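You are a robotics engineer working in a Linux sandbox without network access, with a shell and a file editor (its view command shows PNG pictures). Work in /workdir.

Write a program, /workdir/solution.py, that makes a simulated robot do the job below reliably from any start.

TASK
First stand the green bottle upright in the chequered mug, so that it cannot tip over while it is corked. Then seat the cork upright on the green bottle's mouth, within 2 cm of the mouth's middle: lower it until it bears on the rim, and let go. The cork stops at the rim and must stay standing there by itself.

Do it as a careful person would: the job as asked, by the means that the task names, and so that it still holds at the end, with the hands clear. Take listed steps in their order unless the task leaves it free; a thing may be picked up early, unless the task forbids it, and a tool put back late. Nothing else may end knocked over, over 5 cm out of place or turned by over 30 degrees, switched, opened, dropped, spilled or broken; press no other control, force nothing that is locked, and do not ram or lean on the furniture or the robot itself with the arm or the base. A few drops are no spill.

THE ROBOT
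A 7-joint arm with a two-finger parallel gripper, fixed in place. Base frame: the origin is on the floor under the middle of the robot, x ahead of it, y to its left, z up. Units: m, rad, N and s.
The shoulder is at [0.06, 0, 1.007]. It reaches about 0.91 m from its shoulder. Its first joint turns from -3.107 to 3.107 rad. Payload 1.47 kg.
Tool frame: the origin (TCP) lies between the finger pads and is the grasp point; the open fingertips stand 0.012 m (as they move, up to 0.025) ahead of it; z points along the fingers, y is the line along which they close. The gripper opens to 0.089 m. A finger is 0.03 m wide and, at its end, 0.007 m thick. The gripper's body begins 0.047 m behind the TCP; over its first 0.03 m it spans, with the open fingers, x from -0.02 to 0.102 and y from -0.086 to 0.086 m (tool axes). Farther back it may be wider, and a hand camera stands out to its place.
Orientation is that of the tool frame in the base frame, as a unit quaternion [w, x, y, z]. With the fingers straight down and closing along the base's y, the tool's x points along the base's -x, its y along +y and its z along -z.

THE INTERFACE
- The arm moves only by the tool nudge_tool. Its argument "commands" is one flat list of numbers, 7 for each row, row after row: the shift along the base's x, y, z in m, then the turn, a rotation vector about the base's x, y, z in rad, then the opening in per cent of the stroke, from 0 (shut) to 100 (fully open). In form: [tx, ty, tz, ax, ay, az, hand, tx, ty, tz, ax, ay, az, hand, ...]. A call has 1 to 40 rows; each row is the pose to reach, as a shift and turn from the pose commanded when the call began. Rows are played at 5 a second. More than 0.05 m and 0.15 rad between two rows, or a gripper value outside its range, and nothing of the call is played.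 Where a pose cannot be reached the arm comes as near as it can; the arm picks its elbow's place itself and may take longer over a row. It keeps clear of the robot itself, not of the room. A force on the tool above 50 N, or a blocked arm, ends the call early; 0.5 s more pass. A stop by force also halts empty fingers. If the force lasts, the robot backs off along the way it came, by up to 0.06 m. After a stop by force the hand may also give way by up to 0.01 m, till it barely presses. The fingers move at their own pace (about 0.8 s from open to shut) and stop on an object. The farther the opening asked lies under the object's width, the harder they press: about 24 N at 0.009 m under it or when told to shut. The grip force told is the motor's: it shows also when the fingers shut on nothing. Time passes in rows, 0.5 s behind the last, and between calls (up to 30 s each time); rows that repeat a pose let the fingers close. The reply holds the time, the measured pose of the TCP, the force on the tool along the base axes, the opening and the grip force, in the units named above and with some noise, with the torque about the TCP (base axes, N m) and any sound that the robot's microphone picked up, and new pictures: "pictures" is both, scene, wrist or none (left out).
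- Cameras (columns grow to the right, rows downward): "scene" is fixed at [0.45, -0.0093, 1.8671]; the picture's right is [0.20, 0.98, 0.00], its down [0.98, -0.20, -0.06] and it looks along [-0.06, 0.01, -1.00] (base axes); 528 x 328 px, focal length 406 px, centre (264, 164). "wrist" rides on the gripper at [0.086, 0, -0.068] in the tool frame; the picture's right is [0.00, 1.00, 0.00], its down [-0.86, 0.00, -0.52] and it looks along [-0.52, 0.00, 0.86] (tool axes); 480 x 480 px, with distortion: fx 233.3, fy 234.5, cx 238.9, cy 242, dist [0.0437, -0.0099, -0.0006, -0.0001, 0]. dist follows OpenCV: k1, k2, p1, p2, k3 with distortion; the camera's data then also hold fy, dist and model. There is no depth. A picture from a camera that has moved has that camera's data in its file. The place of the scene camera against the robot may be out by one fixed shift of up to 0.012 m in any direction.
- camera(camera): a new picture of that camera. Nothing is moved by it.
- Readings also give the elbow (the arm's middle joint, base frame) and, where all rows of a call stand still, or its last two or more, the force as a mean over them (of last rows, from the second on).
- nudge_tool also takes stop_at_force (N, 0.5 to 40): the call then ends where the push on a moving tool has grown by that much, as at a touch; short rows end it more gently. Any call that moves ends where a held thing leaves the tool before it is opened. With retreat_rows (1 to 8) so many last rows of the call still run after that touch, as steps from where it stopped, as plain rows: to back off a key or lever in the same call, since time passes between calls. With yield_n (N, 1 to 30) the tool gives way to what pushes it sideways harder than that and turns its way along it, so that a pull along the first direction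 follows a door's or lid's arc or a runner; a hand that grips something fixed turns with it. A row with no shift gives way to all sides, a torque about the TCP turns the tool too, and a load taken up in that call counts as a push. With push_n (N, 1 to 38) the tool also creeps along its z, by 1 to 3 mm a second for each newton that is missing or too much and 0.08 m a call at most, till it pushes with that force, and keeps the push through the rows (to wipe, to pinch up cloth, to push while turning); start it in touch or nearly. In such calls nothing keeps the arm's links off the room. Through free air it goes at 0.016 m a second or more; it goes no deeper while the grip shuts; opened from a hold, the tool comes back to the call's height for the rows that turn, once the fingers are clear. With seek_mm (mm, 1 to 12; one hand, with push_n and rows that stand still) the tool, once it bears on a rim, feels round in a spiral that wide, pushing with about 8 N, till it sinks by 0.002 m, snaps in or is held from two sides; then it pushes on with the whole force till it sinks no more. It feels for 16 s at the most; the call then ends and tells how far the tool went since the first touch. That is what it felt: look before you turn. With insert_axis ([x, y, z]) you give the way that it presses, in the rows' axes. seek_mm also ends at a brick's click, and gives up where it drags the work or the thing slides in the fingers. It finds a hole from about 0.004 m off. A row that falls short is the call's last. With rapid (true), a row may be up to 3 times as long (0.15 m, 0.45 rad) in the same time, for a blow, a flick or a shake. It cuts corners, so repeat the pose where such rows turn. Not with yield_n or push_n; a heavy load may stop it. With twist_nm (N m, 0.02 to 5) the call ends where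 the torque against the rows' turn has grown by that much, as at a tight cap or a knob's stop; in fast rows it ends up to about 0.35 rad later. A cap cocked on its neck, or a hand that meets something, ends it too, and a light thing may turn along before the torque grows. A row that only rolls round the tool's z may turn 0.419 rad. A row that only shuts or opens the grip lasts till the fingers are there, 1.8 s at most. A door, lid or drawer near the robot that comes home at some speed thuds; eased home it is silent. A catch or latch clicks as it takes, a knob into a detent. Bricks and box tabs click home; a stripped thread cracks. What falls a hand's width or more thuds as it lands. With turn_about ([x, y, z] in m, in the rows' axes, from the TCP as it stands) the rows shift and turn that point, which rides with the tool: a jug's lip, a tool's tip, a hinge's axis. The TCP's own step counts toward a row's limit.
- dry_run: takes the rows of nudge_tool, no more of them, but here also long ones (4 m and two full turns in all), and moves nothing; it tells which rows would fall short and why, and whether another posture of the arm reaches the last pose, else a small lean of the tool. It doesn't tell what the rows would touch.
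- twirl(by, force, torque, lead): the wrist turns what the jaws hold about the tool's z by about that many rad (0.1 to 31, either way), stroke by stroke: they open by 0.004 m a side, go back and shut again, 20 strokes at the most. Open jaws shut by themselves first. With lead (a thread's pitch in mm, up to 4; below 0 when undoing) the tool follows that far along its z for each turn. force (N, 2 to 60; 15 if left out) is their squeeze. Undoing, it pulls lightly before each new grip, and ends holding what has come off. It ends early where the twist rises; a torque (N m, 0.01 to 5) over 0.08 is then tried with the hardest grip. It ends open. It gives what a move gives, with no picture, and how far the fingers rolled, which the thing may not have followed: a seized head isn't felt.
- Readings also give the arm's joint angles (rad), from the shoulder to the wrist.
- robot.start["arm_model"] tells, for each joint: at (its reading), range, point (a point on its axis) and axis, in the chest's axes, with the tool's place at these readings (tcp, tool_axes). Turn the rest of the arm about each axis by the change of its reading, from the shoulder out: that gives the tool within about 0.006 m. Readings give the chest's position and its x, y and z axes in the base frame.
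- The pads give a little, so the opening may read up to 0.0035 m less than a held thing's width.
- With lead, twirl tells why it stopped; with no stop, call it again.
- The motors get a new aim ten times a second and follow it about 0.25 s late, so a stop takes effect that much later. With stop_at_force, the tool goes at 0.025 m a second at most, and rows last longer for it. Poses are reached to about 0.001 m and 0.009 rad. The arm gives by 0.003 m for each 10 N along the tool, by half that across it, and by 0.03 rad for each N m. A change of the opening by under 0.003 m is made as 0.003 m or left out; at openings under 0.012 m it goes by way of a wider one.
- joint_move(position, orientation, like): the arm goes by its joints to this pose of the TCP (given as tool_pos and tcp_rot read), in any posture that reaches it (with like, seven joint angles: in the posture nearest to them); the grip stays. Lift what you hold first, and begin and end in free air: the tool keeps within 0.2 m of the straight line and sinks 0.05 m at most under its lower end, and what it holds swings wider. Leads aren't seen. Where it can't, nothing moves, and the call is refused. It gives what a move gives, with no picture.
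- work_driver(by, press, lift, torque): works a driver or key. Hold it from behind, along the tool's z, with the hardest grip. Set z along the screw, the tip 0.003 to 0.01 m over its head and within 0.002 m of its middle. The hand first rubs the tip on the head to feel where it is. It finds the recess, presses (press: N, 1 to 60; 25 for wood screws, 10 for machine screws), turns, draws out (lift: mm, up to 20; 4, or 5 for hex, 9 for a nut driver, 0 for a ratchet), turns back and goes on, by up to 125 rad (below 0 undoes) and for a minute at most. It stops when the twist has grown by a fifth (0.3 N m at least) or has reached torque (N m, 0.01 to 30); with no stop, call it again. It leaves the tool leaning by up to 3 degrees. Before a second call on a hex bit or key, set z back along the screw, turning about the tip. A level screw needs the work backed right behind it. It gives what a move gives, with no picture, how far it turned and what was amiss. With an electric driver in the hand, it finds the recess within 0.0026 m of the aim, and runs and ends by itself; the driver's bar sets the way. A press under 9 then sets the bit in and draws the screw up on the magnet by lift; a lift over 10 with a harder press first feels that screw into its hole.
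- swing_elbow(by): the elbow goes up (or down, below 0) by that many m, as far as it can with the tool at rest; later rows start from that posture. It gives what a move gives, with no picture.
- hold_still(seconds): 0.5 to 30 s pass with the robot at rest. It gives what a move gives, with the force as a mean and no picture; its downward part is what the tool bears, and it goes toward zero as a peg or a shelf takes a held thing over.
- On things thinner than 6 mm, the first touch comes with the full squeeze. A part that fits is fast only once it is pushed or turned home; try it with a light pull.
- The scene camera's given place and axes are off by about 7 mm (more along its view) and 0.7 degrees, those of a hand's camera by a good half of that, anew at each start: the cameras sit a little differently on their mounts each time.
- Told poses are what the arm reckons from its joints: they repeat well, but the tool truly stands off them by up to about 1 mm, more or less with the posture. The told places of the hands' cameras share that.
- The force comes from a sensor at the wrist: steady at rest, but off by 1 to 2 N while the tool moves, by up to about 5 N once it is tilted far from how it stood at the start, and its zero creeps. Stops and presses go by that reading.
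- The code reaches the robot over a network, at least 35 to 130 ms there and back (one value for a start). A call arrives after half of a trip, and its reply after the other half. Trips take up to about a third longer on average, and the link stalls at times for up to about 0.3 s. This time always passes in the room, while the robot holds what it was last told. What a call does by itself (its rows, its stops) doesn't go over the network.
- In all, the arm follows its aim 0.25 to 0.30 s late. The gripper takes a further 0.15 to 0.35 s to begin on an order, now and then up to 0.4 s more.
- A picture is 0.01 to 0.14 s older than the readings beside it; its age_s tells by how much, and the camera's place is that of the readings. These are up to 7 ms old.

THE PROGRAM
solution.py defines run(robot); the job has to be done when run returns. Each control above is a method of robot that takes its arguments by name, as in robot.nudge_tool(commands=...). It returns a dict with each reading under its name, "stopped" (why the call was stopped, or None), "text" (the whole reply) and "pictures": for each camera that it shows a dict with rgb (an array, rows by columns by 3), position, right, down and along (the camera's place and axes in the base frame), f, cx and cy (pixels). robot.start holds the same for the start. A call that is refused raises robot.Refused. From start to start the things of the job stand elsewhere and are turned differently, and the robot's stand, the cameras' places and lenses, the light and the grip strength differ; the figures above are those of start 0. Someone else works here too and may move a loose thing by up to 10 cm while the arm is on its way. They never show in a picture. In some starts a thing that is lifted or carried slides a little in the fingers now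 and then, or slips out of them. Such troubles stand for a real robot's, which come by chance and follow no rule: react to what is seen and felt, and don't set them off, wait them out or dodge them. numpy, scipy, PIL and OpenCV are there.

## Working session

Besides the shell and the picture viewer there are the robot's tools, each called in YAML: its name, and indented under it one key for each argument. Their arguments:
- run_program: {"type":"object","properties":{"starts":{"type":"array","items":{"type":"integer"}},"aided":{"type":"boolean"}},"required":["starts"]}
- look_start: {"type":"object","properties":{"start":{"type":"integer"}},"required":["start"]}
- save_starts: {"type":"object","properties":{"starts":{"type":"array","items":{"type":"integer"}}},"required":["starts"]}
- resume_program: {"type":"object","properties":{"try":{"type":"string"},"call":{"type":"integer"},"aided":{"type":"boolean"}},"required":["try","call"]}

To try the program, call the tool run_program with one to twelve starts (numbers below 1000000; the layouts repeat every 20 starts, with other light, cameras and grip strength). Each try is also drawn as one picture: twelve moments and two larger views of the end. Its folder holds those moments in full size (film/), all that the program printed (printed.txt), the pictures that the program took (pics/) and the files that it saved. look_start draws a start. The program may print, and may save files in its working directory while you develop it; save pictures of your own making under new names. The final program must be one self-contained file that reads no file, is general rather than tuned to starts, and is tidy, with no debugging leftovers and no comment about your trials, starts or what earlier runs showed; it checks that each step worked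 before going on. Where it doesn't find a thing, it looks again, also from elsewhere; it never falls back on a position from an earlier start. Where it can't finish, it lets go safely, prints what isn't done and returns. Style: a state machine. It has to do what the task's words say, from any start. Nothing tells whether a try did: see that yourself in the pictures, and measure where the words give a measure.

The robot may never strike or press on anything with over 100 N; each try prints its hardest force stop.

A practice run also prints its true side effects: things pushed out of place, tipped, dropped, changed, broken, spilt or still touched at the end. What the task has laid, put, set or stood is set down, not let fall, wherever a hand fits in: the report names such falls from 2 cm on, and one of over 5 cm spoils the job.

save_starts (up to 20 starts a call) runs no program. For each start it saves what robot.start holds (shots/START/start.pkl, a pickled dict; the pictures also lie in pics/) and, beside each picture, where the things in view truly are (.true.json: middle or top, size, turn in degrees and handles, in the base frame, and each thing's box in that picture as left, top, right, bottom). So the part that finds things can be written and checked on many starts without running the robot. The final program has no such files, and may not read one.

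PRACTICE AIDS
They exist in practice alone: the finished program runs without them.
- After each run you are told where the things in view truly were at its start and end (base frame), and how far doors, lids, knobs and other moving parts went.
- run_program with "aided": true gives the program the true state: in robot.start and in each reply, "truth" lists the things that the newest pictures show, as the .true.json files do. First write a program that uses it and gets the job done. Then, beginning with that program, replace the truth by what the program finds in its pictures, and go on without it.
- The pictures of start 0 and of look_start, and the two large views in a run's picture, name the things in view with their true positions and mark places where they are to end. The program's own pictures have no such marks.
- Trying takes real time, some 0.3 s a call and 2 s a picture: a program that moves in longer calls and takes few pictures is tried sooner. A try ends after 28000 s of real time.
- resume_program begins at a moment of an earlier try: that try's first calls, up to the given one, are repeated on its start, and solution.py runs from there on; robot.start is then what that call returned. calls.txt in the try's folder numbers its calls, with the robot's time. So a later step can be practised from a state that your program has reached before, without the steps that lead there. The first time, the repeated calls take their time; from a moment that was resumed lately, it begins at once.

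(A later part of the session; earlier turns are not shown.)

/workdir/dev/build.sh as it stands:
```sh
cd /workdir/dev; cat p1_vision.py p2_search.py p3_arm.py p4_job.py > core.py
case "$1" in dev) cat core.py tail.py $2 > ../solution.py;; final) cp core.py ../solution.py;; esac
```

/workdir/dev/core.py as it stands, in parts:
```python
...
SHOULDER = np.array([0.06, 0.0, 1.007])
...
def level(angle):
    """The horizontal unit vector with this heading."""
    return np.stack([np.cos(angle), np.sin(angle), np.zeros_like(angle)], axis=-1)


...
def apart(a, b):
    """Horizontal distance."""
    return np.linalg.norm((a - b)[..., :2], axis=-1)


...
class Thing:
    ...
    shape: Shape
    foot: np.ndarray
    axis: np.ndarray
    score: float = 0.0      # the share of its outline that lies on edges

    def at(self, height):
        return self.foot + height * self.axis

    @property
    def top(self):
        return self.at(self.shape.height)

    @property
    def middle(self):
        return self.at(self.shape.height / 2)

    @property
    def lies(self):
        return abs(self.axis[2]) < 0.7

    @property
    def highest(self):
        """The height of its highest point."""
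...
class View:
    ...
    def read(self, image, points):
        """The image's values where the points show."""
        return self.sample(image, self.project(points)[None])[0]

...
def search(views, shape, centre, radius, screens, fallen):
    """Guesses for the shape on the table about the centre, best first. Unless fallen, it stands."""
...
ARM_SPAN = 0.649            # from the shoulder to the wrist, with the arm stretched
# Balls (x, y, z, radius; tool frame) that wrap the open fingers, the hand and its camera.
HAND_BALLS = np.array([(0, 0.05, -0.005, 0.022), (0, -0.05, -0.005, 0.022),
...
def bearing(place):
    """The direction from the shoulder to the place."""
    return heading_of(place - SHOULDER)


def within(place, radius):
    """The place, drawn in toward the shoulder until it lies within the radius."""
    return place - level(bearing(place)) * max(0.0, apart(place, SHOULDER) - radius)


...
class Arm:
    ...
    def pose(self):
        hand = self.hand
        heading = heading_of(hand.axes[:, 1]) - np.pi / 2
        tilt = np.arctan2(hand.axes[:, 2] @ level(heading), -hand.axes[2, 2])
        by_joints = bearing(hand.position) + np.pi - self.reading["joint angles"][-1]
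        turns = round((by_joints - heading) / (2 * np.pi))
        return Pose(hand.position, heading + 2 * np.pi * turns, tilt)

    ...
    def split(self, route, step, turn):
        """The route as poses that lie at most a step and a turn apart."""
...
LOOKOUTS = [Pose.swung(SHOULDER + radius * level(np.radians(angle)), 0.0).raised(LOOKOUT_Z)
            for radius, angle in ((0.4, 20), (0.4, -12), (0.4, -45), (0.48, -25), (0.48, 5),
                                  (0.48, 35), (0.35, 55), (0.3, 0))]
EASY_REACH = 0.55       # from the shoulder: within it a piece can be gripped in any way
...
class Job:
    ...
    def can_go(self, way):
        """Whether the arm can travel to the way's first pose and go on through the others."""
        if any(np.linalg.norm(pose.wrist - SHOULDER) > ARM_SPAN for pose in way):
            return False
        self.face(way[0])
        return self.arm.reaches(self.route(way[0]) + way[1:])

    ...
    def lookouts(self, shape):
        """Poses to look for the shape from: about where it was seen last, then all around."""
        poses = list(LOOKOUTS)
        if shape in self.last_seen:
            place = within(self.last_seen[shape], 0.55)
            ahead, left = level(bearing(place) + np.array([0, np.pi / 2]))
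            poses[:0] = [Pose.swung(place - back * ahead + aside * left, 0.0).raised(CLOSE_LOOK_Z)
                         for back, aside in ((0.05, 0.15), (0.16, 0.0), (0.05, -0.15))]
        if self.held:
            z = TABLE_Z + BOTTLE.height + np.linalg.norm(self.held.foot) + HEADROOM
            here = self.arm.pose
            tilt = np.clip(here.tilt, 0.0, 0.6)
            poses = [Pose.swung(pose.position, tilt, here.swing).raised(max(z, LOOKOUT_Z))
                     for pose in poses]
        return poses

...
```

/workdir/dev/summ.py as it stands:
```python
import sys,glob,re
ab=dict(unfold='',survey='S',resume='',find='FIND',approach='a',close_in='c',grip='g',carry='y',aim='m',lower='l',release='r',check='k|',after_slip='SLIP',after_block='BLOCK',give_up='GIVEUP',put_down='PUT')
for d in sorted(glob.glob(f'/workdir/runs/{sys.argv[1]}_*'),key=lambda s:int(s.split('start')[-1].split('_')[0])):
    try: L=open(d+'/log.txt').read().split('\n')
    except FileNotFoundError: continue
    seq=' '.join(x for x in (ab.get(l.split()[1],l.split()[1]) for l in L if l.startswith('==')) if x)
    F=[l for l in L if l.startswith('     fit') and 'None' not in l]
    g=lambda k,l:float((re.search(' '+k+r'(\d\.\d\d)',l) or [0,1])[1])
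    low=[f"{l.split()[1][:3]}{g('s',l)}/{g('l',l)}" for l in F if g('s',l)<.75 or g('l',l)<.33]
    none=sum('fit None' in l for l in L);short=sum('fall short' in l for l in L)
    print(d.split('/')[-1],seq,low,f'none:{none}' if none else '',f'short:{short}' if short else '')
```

View /workdir/runs/020_start121/film.png

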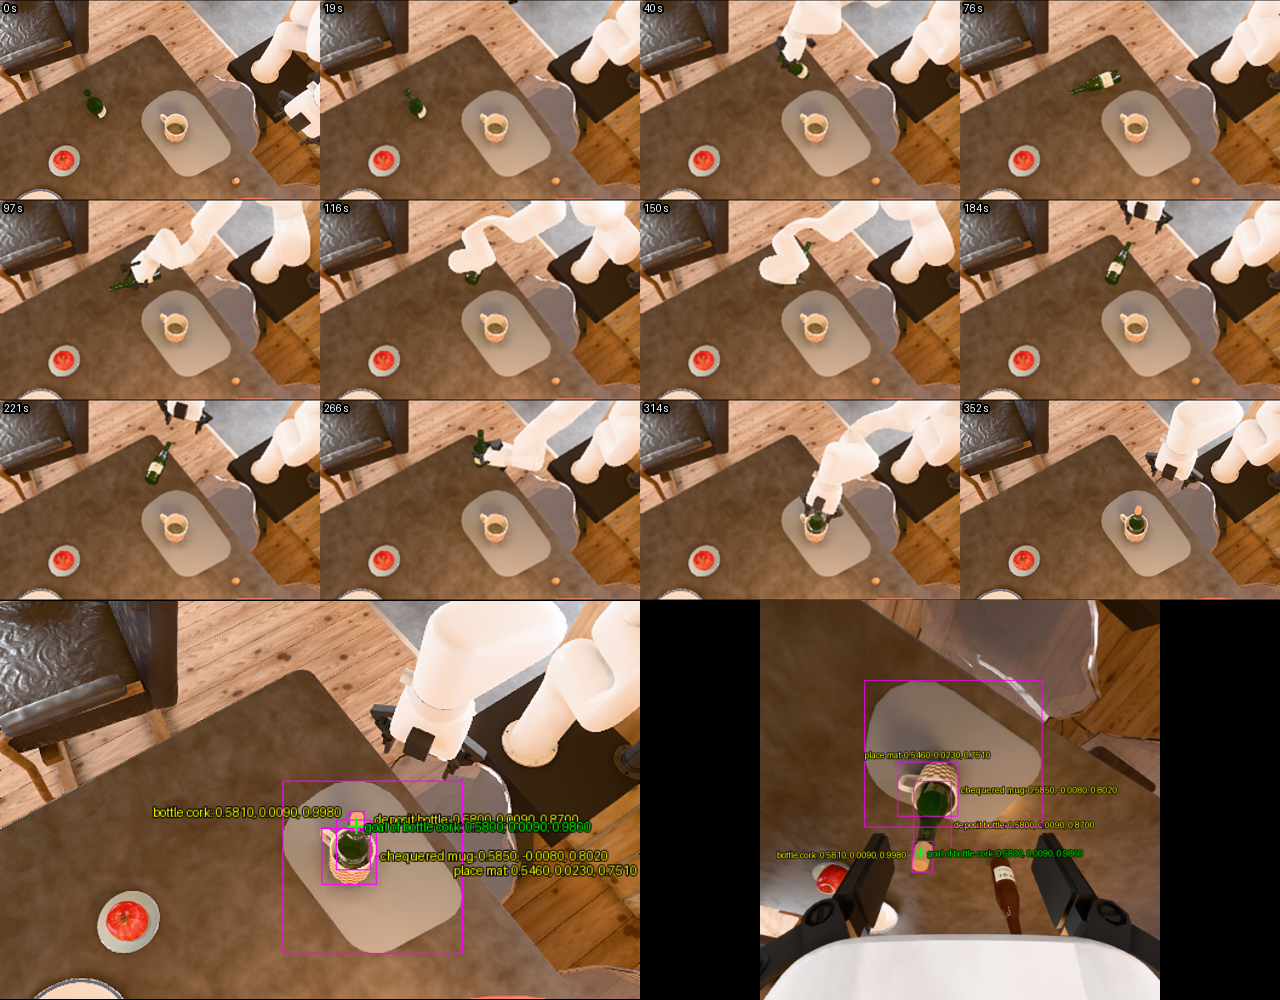

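```bash
cd /workdir/runs; python3 - <<'E'
import glob,re
R=[]
for f in sorted(glob.glob('*/log.txt')):
    st='';best=None
    for l in open(f):
        if l.startswith('=='): st=l.strip()
        m=re.search(r'q\[([^\]]*)\]',l)
        if m:
            q=[float(x) for x in m[1].split()]
            if best is None or q[1]<best[0]: best=(q[1],f,st,l.strip()[:130])
    if best: R.append(best)
for b in sorted(R)[:14]: print(b)
E
sed -n 60,100p 015_start153/log.txt | cut -c1-150 | head -5; ls 015_start153; cat ../dev/setup_moved.py
```

```text
(-1.7, '017_start191/log.txt', '== aim cork', '#90 nudge_tool t158.1 [0.5678, 0.1006, 1.0186] w0.0223 F[-0.3, -0.4, -0.3] q[ 1.6 -1.7 -1.5  2.7  0.2 -0.5  1.4]')
(-1.5, '006_start45/log.txt', '== approach cork', '#63 nudge_tool t136.2 [0.4045, 0.0262, 0.8234] w0.0889 F[-0.5, 0.0, 0.1] q[ 1.6 -1.5 -1.4  2.5 -1.3  1.6 -2. ]')
(-1.5, '014_start52/log.txt', '== carry cork', '#141 nudge_tool t245.7 [0.5673, 0.1022, 1.0428] w0.0228 F[-0.1, 0.7, 1.6] q[ 1.6 -1.5 -1.5  2.7  0.  -0.5  1.7]')
(-1.3, '007_start47/log.txt', '== carry cork', '#156 nudge_tool t227.8 [0.5625, -0.0011, 1.047] w0.0232 F[-0.3, 1.2, -0.6] q[ 1.4 -1.3 -1.2  2.6  0.8 -0.4  1.3]')
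(-1.1, '015_start156/log.txt', '== find cork', '#115 nudge_tool t164.0 [0.214, -0.0114, 1.0996] w0.0888 F[0.0, -0.3, -0.4] q[ 0.  -1.1 -0.   2.4 -0.   1.8  2.7]')
(-1.1, '017_start156/log.txt', '== carry cork', '#87 nudge_tool t151.1 [0.5604, -0.0031, 1.0494] w0.02 F[0.3, -0.3, 0.2] q[ 1.2 -1.1 -1.2  2.7  0.3 -0.3  1.8]')
(-1.0, '015_start153/log.txt', '== approach cork', '#246 nudge_tool t626.6 [0.3324, 0.0564, 1.0463] w0.0889 F[-0.5, 0.1, -0.4] q[ 0.2 -1.   0.   2.6 -0.   1.2  0.1] stopped in row 6:')
(-0.8, '012_start123/log.txt', '== find green bottle', '#47 nudge_tool t81.0 [0.3316, 0.0815, 1.2077] w0.0273 F[0.4, 0.2, -2.6] q[ 0.4 -0.8 -0.2  2.1  0.1  1.6  2.4]')
(-0.8, '012_start124/log.txt', '== find green bottle', '#32 nudge_tool t50.7 [0.3949, 0.0941, 1.2106] w0.0272 F[0.4, -0.3, -2.1] q[-0.  -0.8  0.   2.2  0.4  1.3  2.4]')
(-0.8, '014_start153/log.txt', '== approach cork', '#97 nudge_tool t203.1 [0.3778, -0.0763, 1.1505] w0.0889 F[-0.3, -0.5, -0.3] q[ 0.1 -0.8 -0.2  2.3 -0.1  1.3 -0.1]')
(-0.8, '016_start156/log.txt', '== find cork', '#150 nudge_tool t244.8 [0.4232, 0.0073, 1.1501] w0.0212 F[0.1, 0.2, -0.2] q[-0.  -0.8 -0.1  2.4  0.3  1.1  2.4]')
(-0.7, '006_start47/log.txt', '== after_slip cork', '#43 nudge_tool t86.3 [0.4386, 0.2042, 1.0997] w0.0599 F[0.1, -0.2, 0.2] q[-1.1 -0.7  1.1  1.8  0.6  1.7  2.1]')
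(-0.7, '013_start123/log.txt', '== find green bottle', '#24 nudge_tool t34.9 [0.2983, -0.1499, 1.0999] w0.0889 F[0.0, 0.0, 0.0] q[-0.1 -0.7 -0.3  2.2 -0.2  1.6  2.9]')
(-0.7, '015_start169/log.txt', '== find green bottle', '#24 nudge_tool t33.6 [0.275, -0.1794, 1.1004] w0.0887 F[0.1, -0.1, -0.1] q[-0.2 -0.7 -0.3  2.2 -0.2  1.6  2.9]')
== resume cork
== approach cork
  #30 dry every row is in reach
  #31 nudge_tool t49.4 [0.541, 0.338, 0.8295] w0.0885 F[-0.4, -0.2, -0.2] q[0.4 0.4 0.2 2.  0.3 0.4 2.4]  
  #32 shot 11 b[0.63, 0.059, 0.87]0 m[0.63, 0.06, 0.758] c[0.55, 0.35, 0.765]0
calls.txt
film
film.png
log.pkl
log.txt
mounts.pkl
pics
printed.txt
solution.py


def _setup(job):
    """Practice only: falsify remembered places, as if the things had been moved."""
    import random
    rng = random.Random(int(job.arm.robot.start['pictures']['wrist']['rgb'].sum()))
    carry, approach, done = Job.carry, Job.approach, set()
    def off(lo, hi): return level(rng.uniform(0, 6.3)) * rng.uniform(lo, hi)
    def shift(self, shapes, d):
        _say('== MOVED', [s.name for s in shapes], d)
        for s in shapes:
            self.things[s] = self.things[s].moved(np.eye(3), d)
            self.last_seen[s] = self.things[s].middle
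    def w_carry(self):
        if ('c', self.piece) not in done and self.stopover is None:
            done.add(('c', self.piece))
            shift(self, [MUG] if self.piece is BOTTLE else [MUG, BOTTLE], off(.02, .1))
        return carry(self)
    def w_approach(self):
        if self.piece is BOTTLE and 'a' not in done:
            done.add('a'); d = off(.03, .1); t = self.things[BOTTLE]
            if apart(t.foot + d, SHOULDER) > .8: d = -d
            shift(self, [BOTTLE], d)
        return approach(self)
    w_carry.__name__ = 'carry'; w_approach.__name__ = 'approach'; Job.carry = w_carry; Job.approach = w_approach
```

View /workdir/runs/015_start153/film.png

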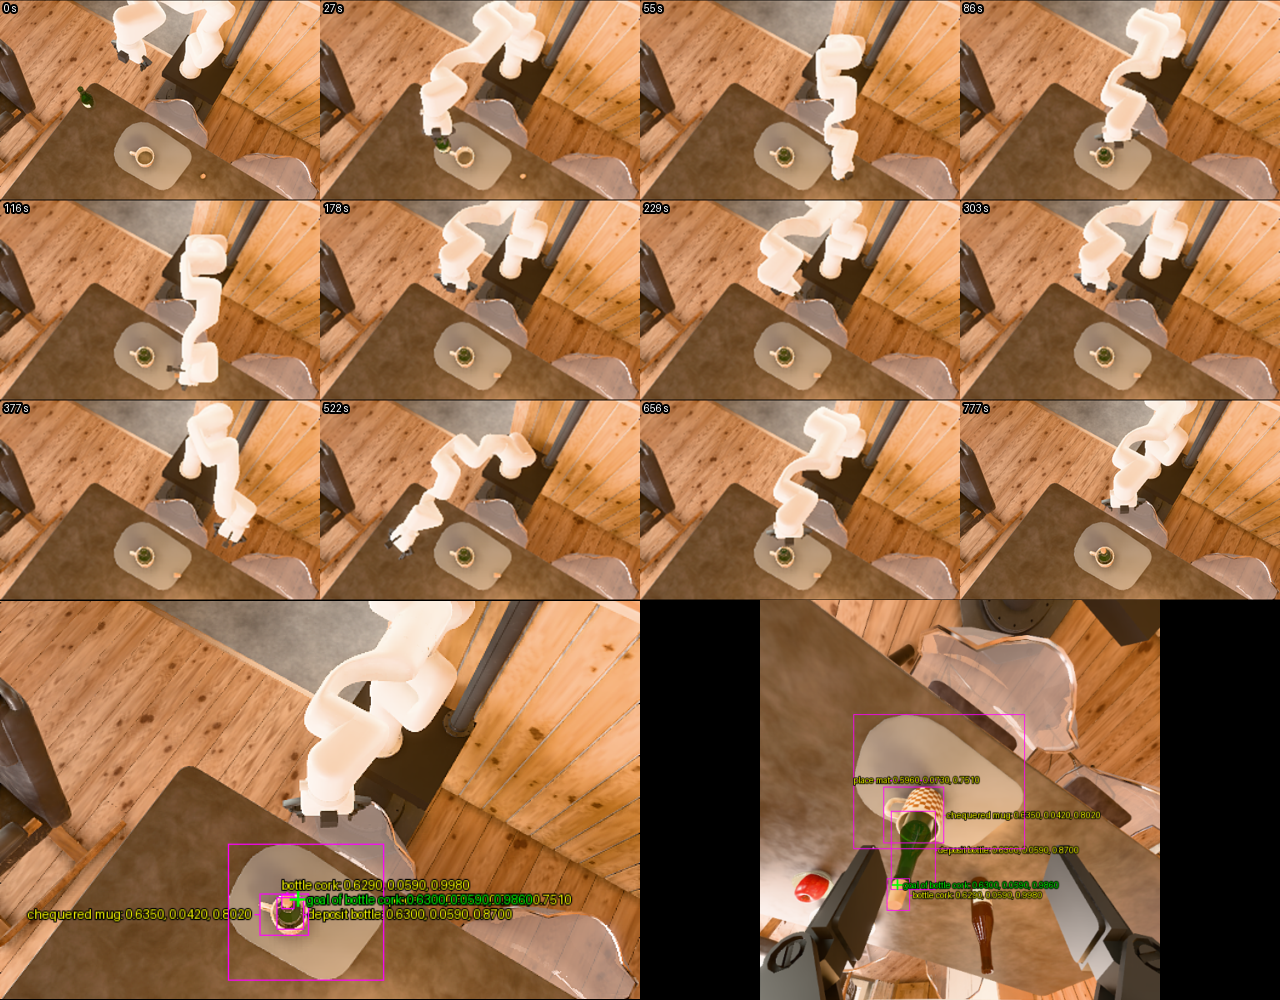

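```bash
cd /workdir/dev; python3 - <<'E'
def rep(a,b):
    global s
    assert s.count(a)==1,(a,s.count(a)); s=s.replace(a,b)
p='p3_arm.py'; s=open(p).read()
rep('''# Balls (x, y, z''','''NEAREST = 0.29              # with the TCP nearer to the shoulder, the elbow swings far back
# Balls (x, y, z''')
rep('''def within(place, radius):
    """The place, drawn in toward the shoulder until it lies within the radius."""
    return place - level(bearing(place)) * max(0.0, apart(place, SHOULDER) - radius)
''','''def within(place, radius, least=0.0):
    """The place, moved toward or from the shoulder until it lies between the two radii."""
    distance = apart(place, SHOULDER)
    return place + level(bearing(place)) * (np.clip(distance, least, radius) - distance)
''')
rep('''    @property
    def balls(self):''','''    @property
    def in_range(self):
        return (apart(self.position, SHOULDER) >= NEAREST
                and np.linalg.norm(self.wrist - SHOULDER) <= ARM_SPAN)

    @property
    def balls(self):''')
open(p,'w').write(s)
p='p4_job.py'; s=open(p).read()
rep("if any(np.linalg.norm(pose.wrist - SHOULDER) > ARM_SPAN for pose in way):","if not all(pose.in_range for pose in way):")
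rep("place = within(self.last_seen[shape], 0.55)","place = within(self.last_seen[shape], EASY_REACH, least=0.46)")
open(p,'w').write(s)
E
sh build.sh dev; awk 'length>100' core.py; python3 - <<'E'
import sys; sys.path.insert(0,'/workdir/dev')
from core import *
for p in LOOKOUTS: print(p.in_range, round(float(apart(p.position,SHOULDER)),3), p.position.round(3))
E
```

```text
True 0.4 [0.436 0.137 1.15 ]
True 0.4 [ 0.451 -0.083  1.15 ]
True 0.4 [ 0.343 -0.283  1.15 ]
True 0.48 [ 0.495 -0.203  1.15 ]
True 0.48 [0.538 0.042 1.15 ]
True 0.48 [0.453 0.275 1.15 ]
True 0.35 [0.261 0.287 1.15 ]
True 0.3 [0.36 0.   1.15]
```

run_program:
  starts: [200,201,202,203,204,205,206,207,208,209,210,211]

```text
start 200: the program ran to its end; ended at 81 s after 52 calls; force stops 0; side effects: none; picture: runs/021_start200/film.png
truly, at the start (base frame, m): deposit bottle middle [0.5, -0.268, 0.862], turned 175.0 degrees; table mug top [0.63, 0.11, 0.758], turned -75.0 degrees; bottle cork middle [0.55, 0.4, 0.765], turned -90.0 degrees
truly, at the end (base frame, m): deposit bottle middle [0.628, 0.11, 0.87], turned -142.0 degrees; bottle cork middle [0.63, 0.111, 0.998], turned -118.0 degrees; chequered mug middle [0.635, 0.092, 0.802], turned -75.0 degrees; place mat middle [0.596, 0.123, 0.751], turned -90.0 degrees
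The green bottle stands in the mug and the cork stands on its mouth.

start 201: the program ran to its end; ended at 106 s after 65 calls; force stops 0; side effects: none; picture: runs/021_start201/film.png
truly, at the start (base frame, m): deposit bottle middle [0.802, -0.232, 0.862], turned -111.0 degrees; table mug top [0.58, 0.01, 0.758], turned -75.0 degrees; bottle cork middle [0.5, 0.3, 0.765], turned -90.0 degrees
truly, at the end (base frame, m): deposit bottle middle [0.583, 0.013, 0.87], turned -89.0 degrees; bottle cork middle [0.583, 0.013, 0.998], turned -123.0 degrees; chequered mug middle [0.585, -0.008, 0.802], turned -75.0 degrees; place mat middle [0.546, 0.023, 0.751], turned -90.0 degrees
The green bottle stands in the mug and the cork stands on its mouth.

start 202: the program ran to its end; ended at 97 s after 60 calls; force stops 0; side effects: none; picture: runs/021_start202/film.png
truly, at the start (base frame, m): deposit bottle middle [0.842, -0.147, 0.862], turned -162.0 degrees; table mug top [0.63, 0.06, 0.758], turned -75.0 degrees; bottle cork middle [0.55, 0.35, 0.765], turned -90.0 degrees
truly, at the end (base frame, m): deposit bottle middle [0.636, 0.062, 0.87], turned -145.0 degrees; bottle cork middle [0.638, 0.062, 0.998], turned -135.0 degrees; chequered mug middle [0.635, 0.042, 0.802], turned -75.0 degrees; place mat middle [0.596, 0.073, 0.751], turned -90.0 degrees
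The green bottle stands in the mug and the cork stands on its mouth.

start 203: the program ran to its end; ended at 80 s after 52 calls; force stops 0; side effects: none; picture: runs/021_start203/film.png
truly, at the start (base frame, m): deposit bottle middle [0.432, -0.237, 0.862], turned -28.0 degrees; bottle cork middle [0.5, 0.4, 0.765], turned -90.0 degrees
truly, at the end (base frame, m): deposit bottle middle [0.58, 0.108, 0.87], turned 16.0 degrees; bottle cork middle [0.581, 0.108, 0.998], turned -120.0 degrees; chequered mug middle [0.585, 0.092, 0.802], turned -75.0 degrees; place mat middle [0.546, 0.123, 0.751], turned -90.0 degrees
The green bottle stands in the mug and the cork stands on its mouth.

start 204: the program ran to its end; ended at 87 s after 54 calls; force stops 0; side effects: none; picture: runs/021_start204/film.png
truly, at the start (base frame, m): deposit bottle middle [0.749, -0.338, 0.862], turned -69.0 degrees; table mug top [0.58, 0.06, 0.758], turned -75.0 degrees; bottle cork middle [0.5, 0.35, 0.765], turned -90.0 degrees; chequered mug middle [0.585, 0.042, 0.802], turned -75.0 degrees; place mat middle [0.546, 0.073, 0.751], turned -90.0 degrees; deposit bottle middle [0.75, 0.35, 0.862], turned -90.0 degrees
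truly, at the end (base frame, m): deposit bottle middle [0.583, 0.065, 0.87], turned -30.0 degrees; bottle cork middle [0.583, 0.064, 0.998], turned -121.0 degrees; chequered mug middle [0.585, 0.042, 0.802], turned -75.0 degrees; place mat middle [0.546, 0.073, 0.751], turned -90.0 degrees
The green bottle stands in the mug and the cork stands on its mouth.

start 205: the program ran to its end; ended at 83 s after 52 calls; force stops 0; side effects: none; picture: runs/021_start205/film.png
truly, at the start (base frame, m): deposit bottle middle [0.446, -0.249, 0.862], turned -152.0 degrees; table mug top [0.58, 0.06, 0.758], turned -75.0 degrees; bottle cork middle [0.5, 0.35, 0.765], turned -90.0 degrees; chequered mug middle [0.585, 0.042, 0.802], turned -75.0 degrees; place mat middle [0.546, 0.073, 0.751], turned -90.0 degrees
truly, at the end (base frame, m): deposit bottle middle [0.579, 0.06, 0.87], turned -113.0 degrees; bottle cork middle [0.581, 0.061, 0.998], turned -121.0 degrees; chequered mug middle [0.585, 0.042, 0.802], turned -75.0 degrees; place mat middle [0.546, 0.073, 0.751], turned -90.0 degrees
The green bottle stands in the mug and the cork stands on its mouth.

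start 206: the program ran to its end; ended at 88 s after 52 calls; force stops 0; side effects: none; picture: runs/021_start206/film.png
truly, at the start (base frame, m): deposit bottle middle [0.816, -0.1, 0.862], turned 131.0 degrees; table mug top [0.63, 0.06, 0.758], turned -75.0 degrees; bottle cork middle [0.55, 0.35, 0.765], turned -90.0 degrees; chequered mug middle [0.635, 0.042, 0.802], turned -75.0 degrees; place mat middle [0.596, 0.073, 0.751], turned -90.0 degrees
truly, at the end (base frame, m): deposit bottle middle [0.633, 0.06, 0.87], turned 144.0 degrees; bottle cork middle [0.633, 0.06, 0.998], turned -119.0 degrees; chequered mug middle [0.635, 0.042, 0.802], turned -75.0 degrees; place mat middle [0.596, 0.073, 0.751], turned -90.0 degrees
The green bottle stands in the mug and the cork stands on its mouth.

start 207: the program ran to its end; ended at 81 s after 52 calls; force stops 0; side effects: none; picture: runs/021_start207/film.png
truly, at the start (base frame, m): deposit bottle middle [0.538, -0.259, 0.862], turned 40.0 degrees; table mug top [0.58, 0.01, 0.758], turned -75.0 degrees; bottle cork middle [0.5, 0.3, 0.765], turned -90.0 degrees
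truly, at the end (base frame, m): deposit bottle middle [0.58, 0.008, 0.87], turned 70.0 degrees; bottle cork middle [0.578, 0.008, 0.998], turned -124.0 degrees; chequered mug middle [0.585, -0.008, 0.802], turned -75.0 degrees; place mat middle [0.546, 0.023, 0.751], turned -90.0 degrees
The green bottle stands in the mug and the cork stands on its mouth.

start 208: the program ran to its end; ended at 81 s after 52 calls; force stops 0; side effects: none; picture: runs/021_start208/film.png
truly, at the start (base frame, m): deposit bottle middle [0.462, -0.331, 0.862], turned -137.0 degrees; table mug top [0.58, 0.06, 0.758], turned -75.0 degrees; bottle cork middle [0.5, 0.35, 0.765], turned -90.0 degrees
truly, at the end (base frame, m): deposit bottle middle [0.58, 0.058, 0.87], turned -95.0 degrees; bottle cork middle [0.58, 0.058, 0.998], turned -122.0 degrees; chequered mug middle [0.585, 0.042, 0.802], turned -75.0 degrees; place mat middle [0.546, 0.073, 0.751], turned -90.0 degrees
The green bottle stands in the mug and the cork stands on its mouth.

start 209: the program ran to its end; ended at 91 s after 58 calls; force stops 0; side effects: none; picture: runs/021_start209/film.png
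truly, at the start (base frame, m): deposit bottle middle [0.38, -0.305, 0.862], turned -126.0 degrees; table mug top [0.53, 0.01, 0.758], turned -75.0 degrees; bottle cork middle [0.45, 0.3, 0.765], turned -90.0 degrees; chequered mug middle [0.535, -0.008, 0.802], turned -75.0 degrees; place mat middle [0.496, 0.023, 0.751], turned -90.0 degrees
truly, at the end (base frame, m): deposit bottle middle [0.53, 0.008, 0.87], turned -81.0 degrees; bottle cork middle [0.53, 0.009, 0.998], turned -133.0 degrees; chequered mug middle [0.535, -0.008, 0.802], turned -75.0 degrees; place mat middle [0.496, 0.023, 0.751], turned -90.0 degrees
The green bottle stands in the mug and the cork stands on its mouth.

start 210: the program ran to its end; ended at 82 s after 52 calls; force stops 0; side effects: none; picture: runs/021_start210/film.png
truly, at the start (base frame, m): deposit bottle middle [0.662, -0.219, 0.862], turned 8.0 degrees; table mug top [0.58, 0.06, 0.758], turned -75.0 degrees; bottle cork middle [0.5, 0.35, 0.765], turned -90.0 degrees; chequered mug middle [0.585, 0.042, 0.802], turned -75.0 degrees; place mat middle [0.546, 0.073, 0.751], turned -90.0 degrees
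truly, at the end (base frame, m): deposit bottle middle [0.581, 0.059, 0.87], turned 37.0 degrees; bottle cork middle [0.581, 0.06, 0.998], turned -122.0 degrees; chequered mug middle [0.585, 0.042, 0.802], turned -75.0 degrees; place mat middle [0.546, 0.073, 0.751], turned -90.0 degrees
The green bottle stands in the mug and the cork stands on its mouth.

start 211: the program ran to its end; ended at 127 s after 79 calls; force stops 0; side effects: none; picture: runs/021_start211/film.png
truly, at the start (base frame, m): deposit bottle middle [0.54, -0.242, 0.862], turned 112.0 degrees; table mug top [0.58, 0.11, 0.758], turned -75.0 degrees; bottle cork middle [0.5, 0.4, 0.765], turned -90.0 degrees
truly, at the end (base frame, m): deposit bottle middle [0.581, 0.109, 0.87], turned 150.0 degrees; bottle cork middle [0.581, 0.11, 0.998], turned -129.0 degrees; chequered mug middle [0.585, 0.092, 0.802], turned -75.0 degrees; place mat middle [0.546, 0.124, 0.751], turned -90.0 degrees
The cork has slipped out of the fingers.
The green bottle stands in the mug and the cork stands on its mouth.
```

```bash
cd /workdir/runs; python3 ../dev/summ.py 021; grep -v dry 021_start201/log.txt | cut -c1-200 | sed -n 15,75p
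```

```text
021_start200 S a c g y m l r k| a c g y m l r k| []  
021_start201 S a c g l r a c g y m l r k| a c g y m l r k| []  
021_start202 S a c c g y m l r k| a a a c g y m l r k| []  
021_start203 S a c g y m l r k| a c g y m l r k| []  
021_start204 S a c c g y m l r k| a c g y m l r k| ['ed0.74/0.76']  
021_start205 S a c g y m l r k| a c g y m l r k| []  
021_start206 S a c g y m l r k| a c g y m l r k| ['cor0.85/0.32', 'ed0.73/0.71']  
021_start207 S a c g y m l r k| a c g y m l r k| []  
021_start208 S a c g y m l r k| a c g y m l r k| []  
021_start209 S a c g y m l r k| a c a c g y m l r k| []  
021_start210 S a c g y m l r k| a c g y m l r k| []  
021_start211 S a c g y m l r k| a c a c g y SLIP FIND a c g y m l r k| []  
     fit bottle [0.7498 0.3029 0.75  ] ax[0. 0. 1.] s1.00 l0.71 d [2.8 2.9 0. ]
     search cork 0.95 False 3 8 1.1s
     fit cork [0.4993 0.3016 0.75  ] ax[0. 0. 1.] s0.96 l0.42 d [-1.7 -1.4  0. ]
== resume green bottle
== approach green bottle
  #9 nudge_tool t22.5 [0.7359, -0.243, 1.043] w0.0887 F[-1.1, 0.0, -0.5] q[-0.2  0.4 -0.3  1.6  1.1  0.7  1.8]  
  #10 shot 3 
     fit bottle [ 0.8026 -0.232   0.75  ] ax[0. 0. 1.] s0.99 l0.70 d [-2.3 -1.8  0. ]
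== close_in green bottle
  #11 nudge_tool t28.1 [0.8036, -0.2315, 0.9512] w0.0887 F[-0.6, 0.2, -0.3] q[-0.2  0.7 -0.2  1.3  1.2  0.6  1.8]  
  #12 shot 4 
     fit bottle [ 0.8022 -0.2326  0.75  ] ax[0. 0. 1.] s0.94 l0.71 d [-0.4 -0.7  0. ]
== grip green bottle
  #13 nudge_tool t30.6 [0.8033, -0.2318, 0.9507] w0.0275 F[-0.9, 0.4, -0.5] q[-0.2  0.7 -0.2  1.4  1.2  0.6  1.7]  
  #14 nudge_tool t32.1 [0.803, -0.2316, 0.9794] w0.0268 F[-0.9, -0.2, -3.0] q[-0.2  0.7 -0.3  1.3  1.1  0.6  1.8]  
  #15 shot 5 
     fit bottle [ 0.1726 -0.0006  0.1448] ax[-0.764 -0.001 -0.646] s0.99 inhand d [18.3 -0.6 16.4]
== lower green bottle
  #16 nudge_tool t34.1 [0.8023, -0.2327, 0.9761] w0.0268 F[-0.3, -0.3, 0.1] q[-0.2  0.7 -0.2  1.3  1.1  0.6  1.8] stopped in row 6: the force on the tool changed by as much as was aske 
  #17 shot 6 
     fit bottle [0.1728 0.0001 0.1452] ax[-0.764 -0.003 -0.645] s0.99 inhand d [0.2 0.6 0.5]
== release green bottle
  #18 nudge_tool t36.2 [0.8034, -0.2321, 0.9759] w0.0619 F[-0.9, -0.2, 0.0] q[-0.2  0.7 -0.2  1.3  1.1  0.6  1.8]  
  #19 nudge_tool t38.0 [0.7538, -0.2415, 1.0169] w0.0619 F[-0.6, 0.1, -0.2] q[-0.2  0.5 -0.3  1.5  1.1  0.6  1.8]  
  #20 nudge_tool t39.8 [0.7537, -0.2416, 1.0169] w0.0887 F[-0.6, 0.1, -0.3] q[-0.2  0.5 -0.3  1.5  1.1  0.6  1.8]  
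== approach green bottle
  #22 nudge_tool t41.8 [0.7337, -0.246, 1.0451] w0.0887 F[-0.8, 0.2, -0.3] q[-0.2  0.4 -0.3  1.6  1.1  0.7  1.8]  
  #23 shot 7 
     fit bottle [ 0.803  -0.2331  0.75  ] ax[0. 0. 1.] s1.00 l0.70 d [0.5 0.1 0. ]
== close_in green bottle
  #24 nudge_tool t47.5 [0.8033, -0.233, 0.9497] w0.0887 F[-1.2, -0.2, 0.0] q[-0.2  0.7 -0.2  1.3  1.2  0.6  1.7]  
  #25 shot 8 
     fit bottle [ 0.8024 -0.2337  0.75  ] ax[0. 0. 1.] s0.93 l0.72 d [-0.6 -0.6  0. ]
== grip green bottle
  #26 nudge_tool t50.2 [0.8031, -0.2329, 0.9494] w0.0275 F[-1.0, -0.3, -0.2] q[-0.2  0.7 -0.2  1.3  1.2  0.6  1.7]  
  #27 nudge_tool t51.7 [0.8034, -0.2328, 0.9787] w0.0275 F[-0.9, 0.2, -3.0] q[-0.2  0.7 -0.2  1.3  1.1  0.6  1.8]  
  #28 shot 9 
     fit bottle [ 0.155  -0.0013  0.1263] ax[-0.77   0.003 -0.639] s0.97 inhand d [ 1.6 -1.3 -1.1]
== carry green bottle
  #30 nudge_tool t55.3 [0.5905, -0.0844, 1.0913] w0.0275 F[-0.7, 0.1, -2.9] q[-0.1 -0.2 -0.3  2.2  0.9  0.7  1.7]  
  #31 shot 10 
     fit bottle [ 0.1557 -0.0007  0.1255] ax[-0.772  0.004 -0.636] s0.99 inhand d [ 0.8  0.6 -0.8]
== aim green bottle
  #32 nudge_tool t57.7 [0.583, 0.0128, 1.0665] w0.0275 F[-1.1, -0.2, -2.7] q[ 0.  -0.3 -0.1  2.3  1.   0.5  1.8]  
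  #33 shot 11 
     fit bottle [ 0.156  -0.0003  0.1256] ax[-0.772  0.004 -0.635] s1.00 inhand d [0.2 0.4 0.1]
== lower green bottle
  #34 nudge_tool t62.5 [0.5834, 0.0132, 0.97] w0.0275 F[-1.0, 0.2, -2.7] q[ 0.1 -0.1 -0.1  2.4  1.4  0.4  1.4]  
  #35 nudge_tool t64.9 [0.5823, 0.0134, 0.9577] w0.0275 F[-1.1, 0.1, -2.5] q[ 0.1 -0.1 -0.1  2.4  1.5  0.4  1.3] stopped in row 9: the force on the tool changed by as much as was aske 
  #36 shot 12 
     fit bottle [ 0.1547 -0.0005  0.1262] ax[-0.771  0.003 -0.637] s1.00 inhand d [-1.2 -0.3  0.5]
     fit ed mug [0.5845 0.009  0.75  ] ax[0. 0. 1.] s0.77 l0.62 d [ 3.4 -2.3  0. ]
== release green bottle
  #37 nudge_tool t67.1 [0.5826, 0.0136, 0.9578] w0.0628 F[-1.0, -0.2, -0.2] q[ 0.1 -0.1 -0.1  2.4  1.5  0.4  1.3]  
  #38 nudge_tool t68.9 [0.5386, -0.0113, 0.9986] w0.0628 F[-1.1, 0.1, 0.0] q[ 0.  -0.3 -0.2  2.5  1.2  0.5  1.5]  
  #39 nudge_tool t70.5 [0.5386, -0.0113, 0.9986] w0.0887 F[-1.2, 0.1, -0.1] q[ 0.  -0.3 -0.2  2.5  1.2  0.5  1.5]  
== check green bottle
  #40 nudge_tool t73.9 [0.5212, -0.0836, 1.1001] w0.0887 F[-0.1, -0.1, 0.0] q[-0.3 -0.   0.1  1.7  0.   1.5  2.7]  
  #41 shot 13 
  #42 nudge_tool t75.7 [0.4729, 0.0047, 1.1008] w0.0887 F[-0.2, -0.1, 0.3] q[-0.2 -0.2  0.2  1.9  0.   1.5  2.6]  
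  #43 shot 14 
```

View /workdir/runs/021_start211/film.png

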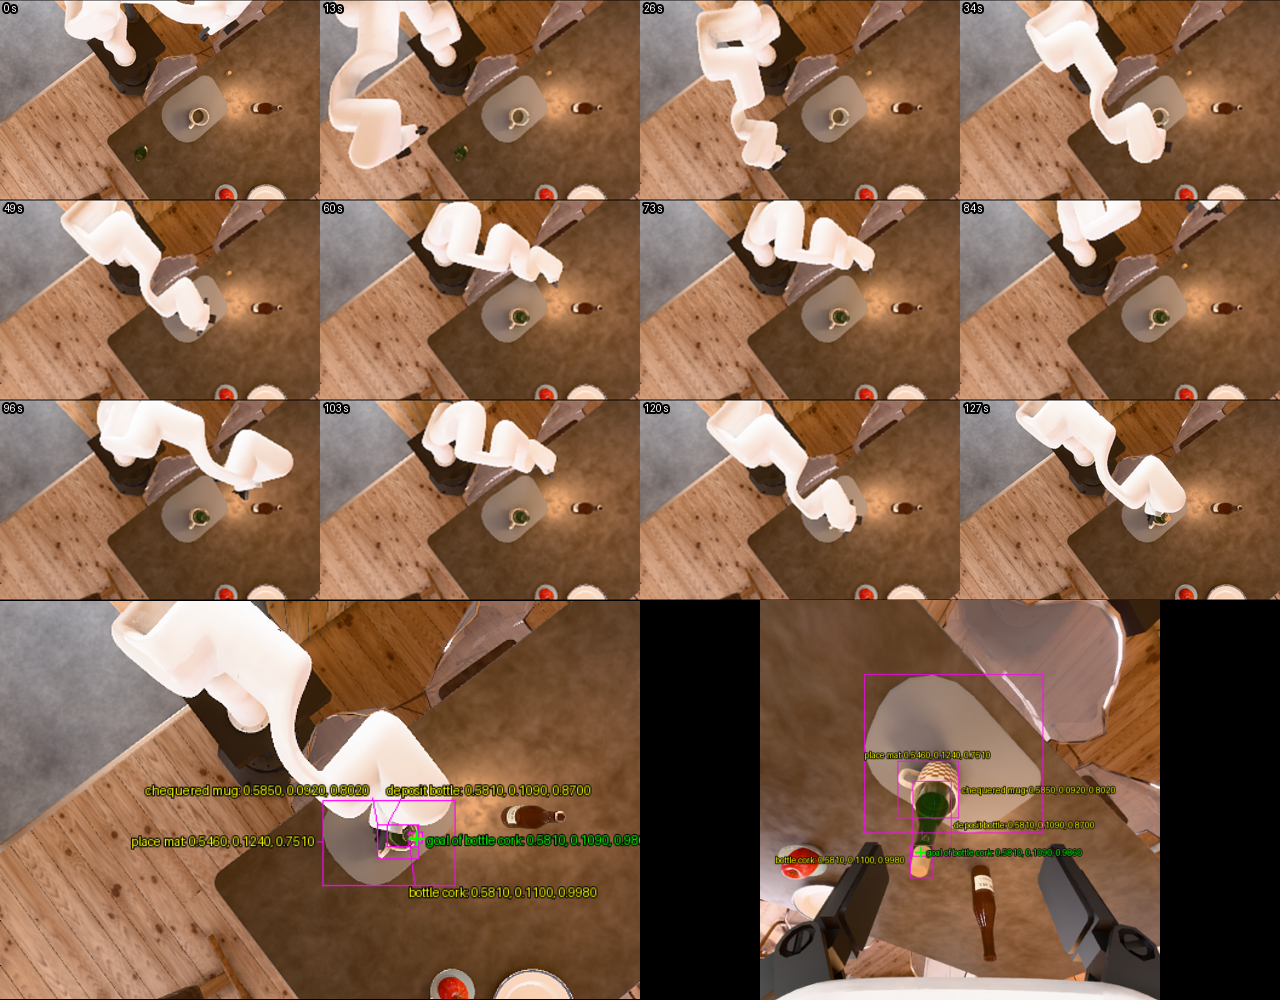

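```bash
cd /workdir/runs; for s in 202 209 211; do echo "#### $s"; grep -v dry 021_start$s/log.txt | cut -c1-190 | awk '/search cork 0.95/{getline; print} /== resume cork/{f=1} /== grip cork/{if(f) exit} f'; done; echo; grep -v dry 021_start202/log.txt | cut -c1-190 | sed -n 18,36p;  grep -v dry 021_start204/log.txt | cut -c1-190 | sed -n 18,36p
```

```text
#### 202
     fit cork [0.5522 0.3516 0.75  ] ax[0. 0. 1.] s0.96 l0.41 d [0.2 0.6 0. ]
== resume cork
== approach cork
  #34 nudge_tool t62.4 [0.5449, 0.3368, 0.8299] w0.0887 F[-0.5, -0.1, 0.1] q[0.2 0.4 0.4 2.  0.1 0.4 2.5]  
  #35 shot 12 
     fit cork [0.4861 0.3394 0.75  ] ax[0. 0. 1.] s1.00 l0.74 d [-66.1 -12.2   0. ]
== approach cork
  #37 nudge_tool t67.1 [0.4798, 0.3244, 0.8306] w0.0887 F[-0.2, 0.0, 0.4] q[0.2 0.3 0.4 2.3 0.2 0.3 2.4]  
  #38 shot 13 
     fit cork [0.4533 0.3334 0.75  ] ax[0. 0. 1.] s1.00 l0.74 d [-32.8  -6.    0. ]
== approach cork
  #40 nudge_tool t71.5 [0.4473, 0.3187, 0.8297] w0.0887 F[-0.3, 0.1, 0.2] q[0.2 0.2 0.5 2.4 0.3 0.3 2.3]  
  #41 shot 14 
     fit cork [0.4535 0.3331 0.75  ] ax[0. 0. 1.] s1.00 l0.74 d [ 0.3 -0.3  0. ]
== close_in cork
  #42 nudge_tool t74.3 [0.4534, 0.3323, 0.7852] w0.0887 F[-0.4, 0.0, 0.5] q[0.3 0.4 0.4 2.3 0.2 0.2 2.4]  
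  #43 shot 15 
     fit cork [0.4535 0.3332 0.75  ] ax[0. 0. 1.] s1.00 l0.70 d [-0.1  0.1  0. ]
#### 209
     fit cork [0.4493 0.3016 0.75  ] ax[0. 0. 1.] s0.97 l0.42 d [-0.7 -1.4  0. ]
== resume cork
== approach cork
  #32 nudge_tool t56.4 [0.4421, 0.2859, 0.8298] w0.0885 F[-0.1, -0.8, -0.6] q[0.5 0.1 0.1 2.4 0.5 0.3 2.1]  
  #33 shot 11 
     fit cork [0.4506 0.3007 0.75  ] ax[0. 0. 1.] s0.96 l0.70 d [ 1.3 -0.9  0. ]
== close_in cork
  #34 nudge_tool t59.2 [0.4512, 0.3015, 0.7846] w0.0885 F[0.0, -0.9, -1.0] q[0.6 0.3 0.1 2.4 0.7 0.2 2. ]  
  #35 shot 12 
     fit cork [0.3616 0.3225 0.75  ] ax[0. 0. 1.] s0.99 l0.69 d [-89.   21.8   0. ]
  #36 nudge_tool t61.1 [0.4434, 0.2861, 0.8302] w0.0885 F[-0.1, -0.8, -1.1] q[0.6 0.1 0.  2.4 0.5 0.3 2.1]  
== resume cork
== approach cork
  #38 nudge_tool t65.5 [0.3571, 0.3063, 0.8295] w0.0885 F[-0.3, -1.0, -0.8] q[ 0.7 -0.   0.1  2.6  0.6  0.3  2.1]  
  #39 shot 13 
     fit cork [0.3616 0.323  0.75  ] ax[0. 0. 1.] s0.99 l0.70 d [-0.   0.5  0. ]
== close_in cork
  #40 nudge_tool t68.4 [0.3616, 0.3232, 0.7859] w0.0885 F[-0.3, -1.2, -0.6] q[0.7 0.2 0.1 2.5 0.8 0.2 1.9]  
  #41 shot 14 
     fit cork [0.3617 0.3233 0.75  ] ax[0. 0. 1.] s1.00 l0.69 d [0.1 0.3 0. ]
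#### 211
     fit cork [0.5056 0.3997 0.75  ] ax[0. 0. 1.] s0.91 l0.35 d [1.6 0.7 0. ]
== resume cork
== approach cork
  #32 nudge_tool t60.2 [0.5001, 0.3841, 0.8298] w0.0886 F[0.4, -0.8, 0.0] q[0.5 0.4 0.2 2.1 0.2 0.4 2.4]  
  #33 shot 11 
     fit cork [0.5004 0.4014 0.75  ] ax[0. 0. 1.] s1.00 l0.72 d [-5.2  1.7  0. ]
== close_in cork
  #34 nudge_tool t63.2 [0.5008, 0.4012, 0.7849] w0.0886 F[0.4, -1.0, 0.3] q[0.5 0.5 0.2 2.  0.2 0.3 2.4]  
  #35 shot 12 
     fit cork [0.4333 0.4123 0.75  ] ax[0. 0. 1.] s0.99 l0.65 d [-67.1  10.9   0. ]
  #36 nudge_tool t65.2 [0.4948, 0.3857, 0.8302] w0.0886 F[0.3, -0.9, 0.2] q[0.5 0.4 0.2 2.1 0.3 0.4 2.4]  
== resume cork
== approach cork
  #38 nudge_tool t69.8 [0.4286, 0.3966, 0.8298] w0.0886 F[0.5, -0.7, 0.4] q[0.5 0.3 0.3 2.2 0.3 0.4 2.3]  
  #39 shot 13 
     fit cork [0.4331 0.4127 0.75  ] ax[0. 0. 1.] s1.00 l0.75 d [-0.2  0.3  0. ]
== close_in cork
  #40 nudge_tool t72.8 [0.4337, 0.4134, 0.7857] w0.0886 F[0.7, -1.2, 0.4] q[0.6 0.4 0.2 2.2 0.3 0.3 2.3]  
  #41 shot 14 
     fit cork [0.4327 0.4122 0.75  ] ax[0. 0. 1.] s1.00 l0.68 d [-0.4 -0.4  0. ]

== resume green bottle
== approach green bottle
  #9 nudge_tool t22.6 [0.7804, -0.1675, 1.0657] w0.0887 F[-0.6, -0.2, 0.1] q[-0.1  0.4 -0.3  1.6  1.4  0.6  1.5]  
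  #10 shot 3 
     fit bottle [ 0.846  -0.1457  0.75  ] ax[0. 0. 1.] s0.99 l0.67 d [-1.1  1.1  0. ]
== close_in green bottle
  #11 nudge_tool t28.8 [0.8459, -0.1453, 0.9499] w0.0887 F[-0.8, -0.3, 0.0] q[-0.1  0.8 -0.2  1.3  1.6  0.6  1.4]  
  #12 shot 4 
     fit bottle [ 0.8412 -0.147   0.75  ] ax[0. 0. 1.] s0.98 l0.72 d [-4.8 -1.3  0. ]
== close_in green bottle
  #13 nudge_tool t29.9 [0.8408, -0.1472, 0.9503] w0.0887 F[-0.6, -0.2, -0.1] q[-0.1  0.8 -0.2  1.3  1.6  0.6  1.4]  
  #14 shot 5 
     fit bottle [ 0.8409 -0.1471  0.75  ] ax[0. 0. 1.] s0.97 l0.71 d [-0.3 -0.   0. ]
== grip green bottle
  #15 nudge_tool t32.2 [0.841, -0.147, 0.9506] w0.0276 F[-0.8, -0.4, 0.4] q[-0.1  0.8 -0.2  1.3  1.6  0.6  1.4]  
  #16 nudge_tool t33.6 [0.8412, -0.1469, 0.9795] w0.0276 F[-0.9, -0.4, -2.5] q[-0.1  0.7 -0.2  1.3  1.5  0.6  1.4]  
  #17 shot 6 
     fit bottle [ 0.1768 -0.0008  0.0952] ax[-0.879  0.006 -0.477] s0.97 inhand d [ 0.3 -0.8 -0. ]
== carry green bottle
== resume green bottle
== approach green bottle
  #9 nudge_tool t22.1 [0.6799, -0.338, 1.0434] w0.0888 F[0.0, -0.1, 0.2] q[-0.3  0.4 -0.4  1.6  1.1  0.7  1.8]  
  #10 shot 3 
     fit bottle [ 0.7459 -0.3387  0.75  ] ax[0. 0. 1.] s0.93 l0.65 d [-3.8 -3.3  0. ]
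== close_in green bottle
  #11 nudge_tool t27.6 [0.7462, -0.3386, 0.9497] w0.0888 F[0.2, -0.2, 0.2] q[-0.3  0.7 -0.3  1.4  1.3  0.6  1.7]  
  #12 shot 4 
     fit bottle [ 0.7491 -0.3388  0.75  ] ax[0. 0. 1.] s0.88 l0.70 d [ 3.1 -0.1  0. ]
== close_in green bottle
  #13 nudge_tool t28.9 [0.7492, -0.3388, 0.9507] w0.0888 F[-0.1, 0.7, 0.1] q[-0.3  0.7 -0.3  1.4  1.3  0.6  1.7]  
  #14 shot 5 
     fit bottle [ 0.7489 -0.34    0.75  ] ax[0. 0. 1.] s0.90 l0.71 d [-0.1 -1.2  0. ]
== grip green bottle
  #15 nudge_tool t31.4 [0.7491, -0.3387, 0.9503] w0.0276 F[0.0, -0.1, 0.2] q[-0.3  0.7 -0.3  1.4  1.3  0.6  1.7]  
  #16 nudge_tool t32.8 [0.7489, -0.3389, 0.9801] w0.0276 F[0.0, -0.2, -2.7] q[-0.3  0.7 -0.3  1.4  1.2  0.6  1.8]  
  #17 shot 6 
     fit bottle [ 0.1532 -0.      0.128 ] ax[-0.772 -0.003 -0.636] s0.95 inhand d [-1.  -0.   0.3]
== carry green bottle
```

```bash
cd /workdir/dev; sh build.sh final; cd /workdir; wc -l solution.py; awk 'length>100' solution.py; grep -n -i -E "truth|pickle|open\(|debug|TODO|start [0-9]|trial|earlier run|_say|print\(" solution.py; python3 - <<'E'
import ast,re,collections
src=open('/workdir/solution.py').read(); t=ast.parse(src)
names=set()
for n in ast.walk(t):
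    if isinstance(n,(ast.FunctionDef,ast.ClassDef)): names.add(n.name)
    if isinstance(n,(ast.Import,ast.ImportFrom)): names|={a.asname or a.name for a in n.names}
    if isinstance(n,ast.Name) and isinstance(n.ctx,ast.Store): names.add(n.id)
    if isinstance(n,ast.Attribute) and isinstance(n.ctx,ast.Store): names.add(n.attr)
loads=collections.Counter()
for n in ast.walk(t):
    if isinstance(n,ast.Name) and isinstance(n.ctx,ast.Load): loads[n.id]+=1
    if isinstance(n,ast.Attribute) and isinstance(n.ctx,ast.Load): loads[n.attr]+=1
print('unused:',[n for n in names if not loads[n]])
E
md5sum solution.py
```

```text
1222 solution.py
1188:        print("The green bottle stands in the mug and the cork stands on its mouth.")
1193:            print(f"The {self.piece.name} has slipped out of the fingers.")
1218:        print(f"{undone} cork is not on the bottle: {self.trouble}.")
unused: ['_', '__init__']
5498b381d50f46c34eb42cd8876d9c5b  solution.py
```

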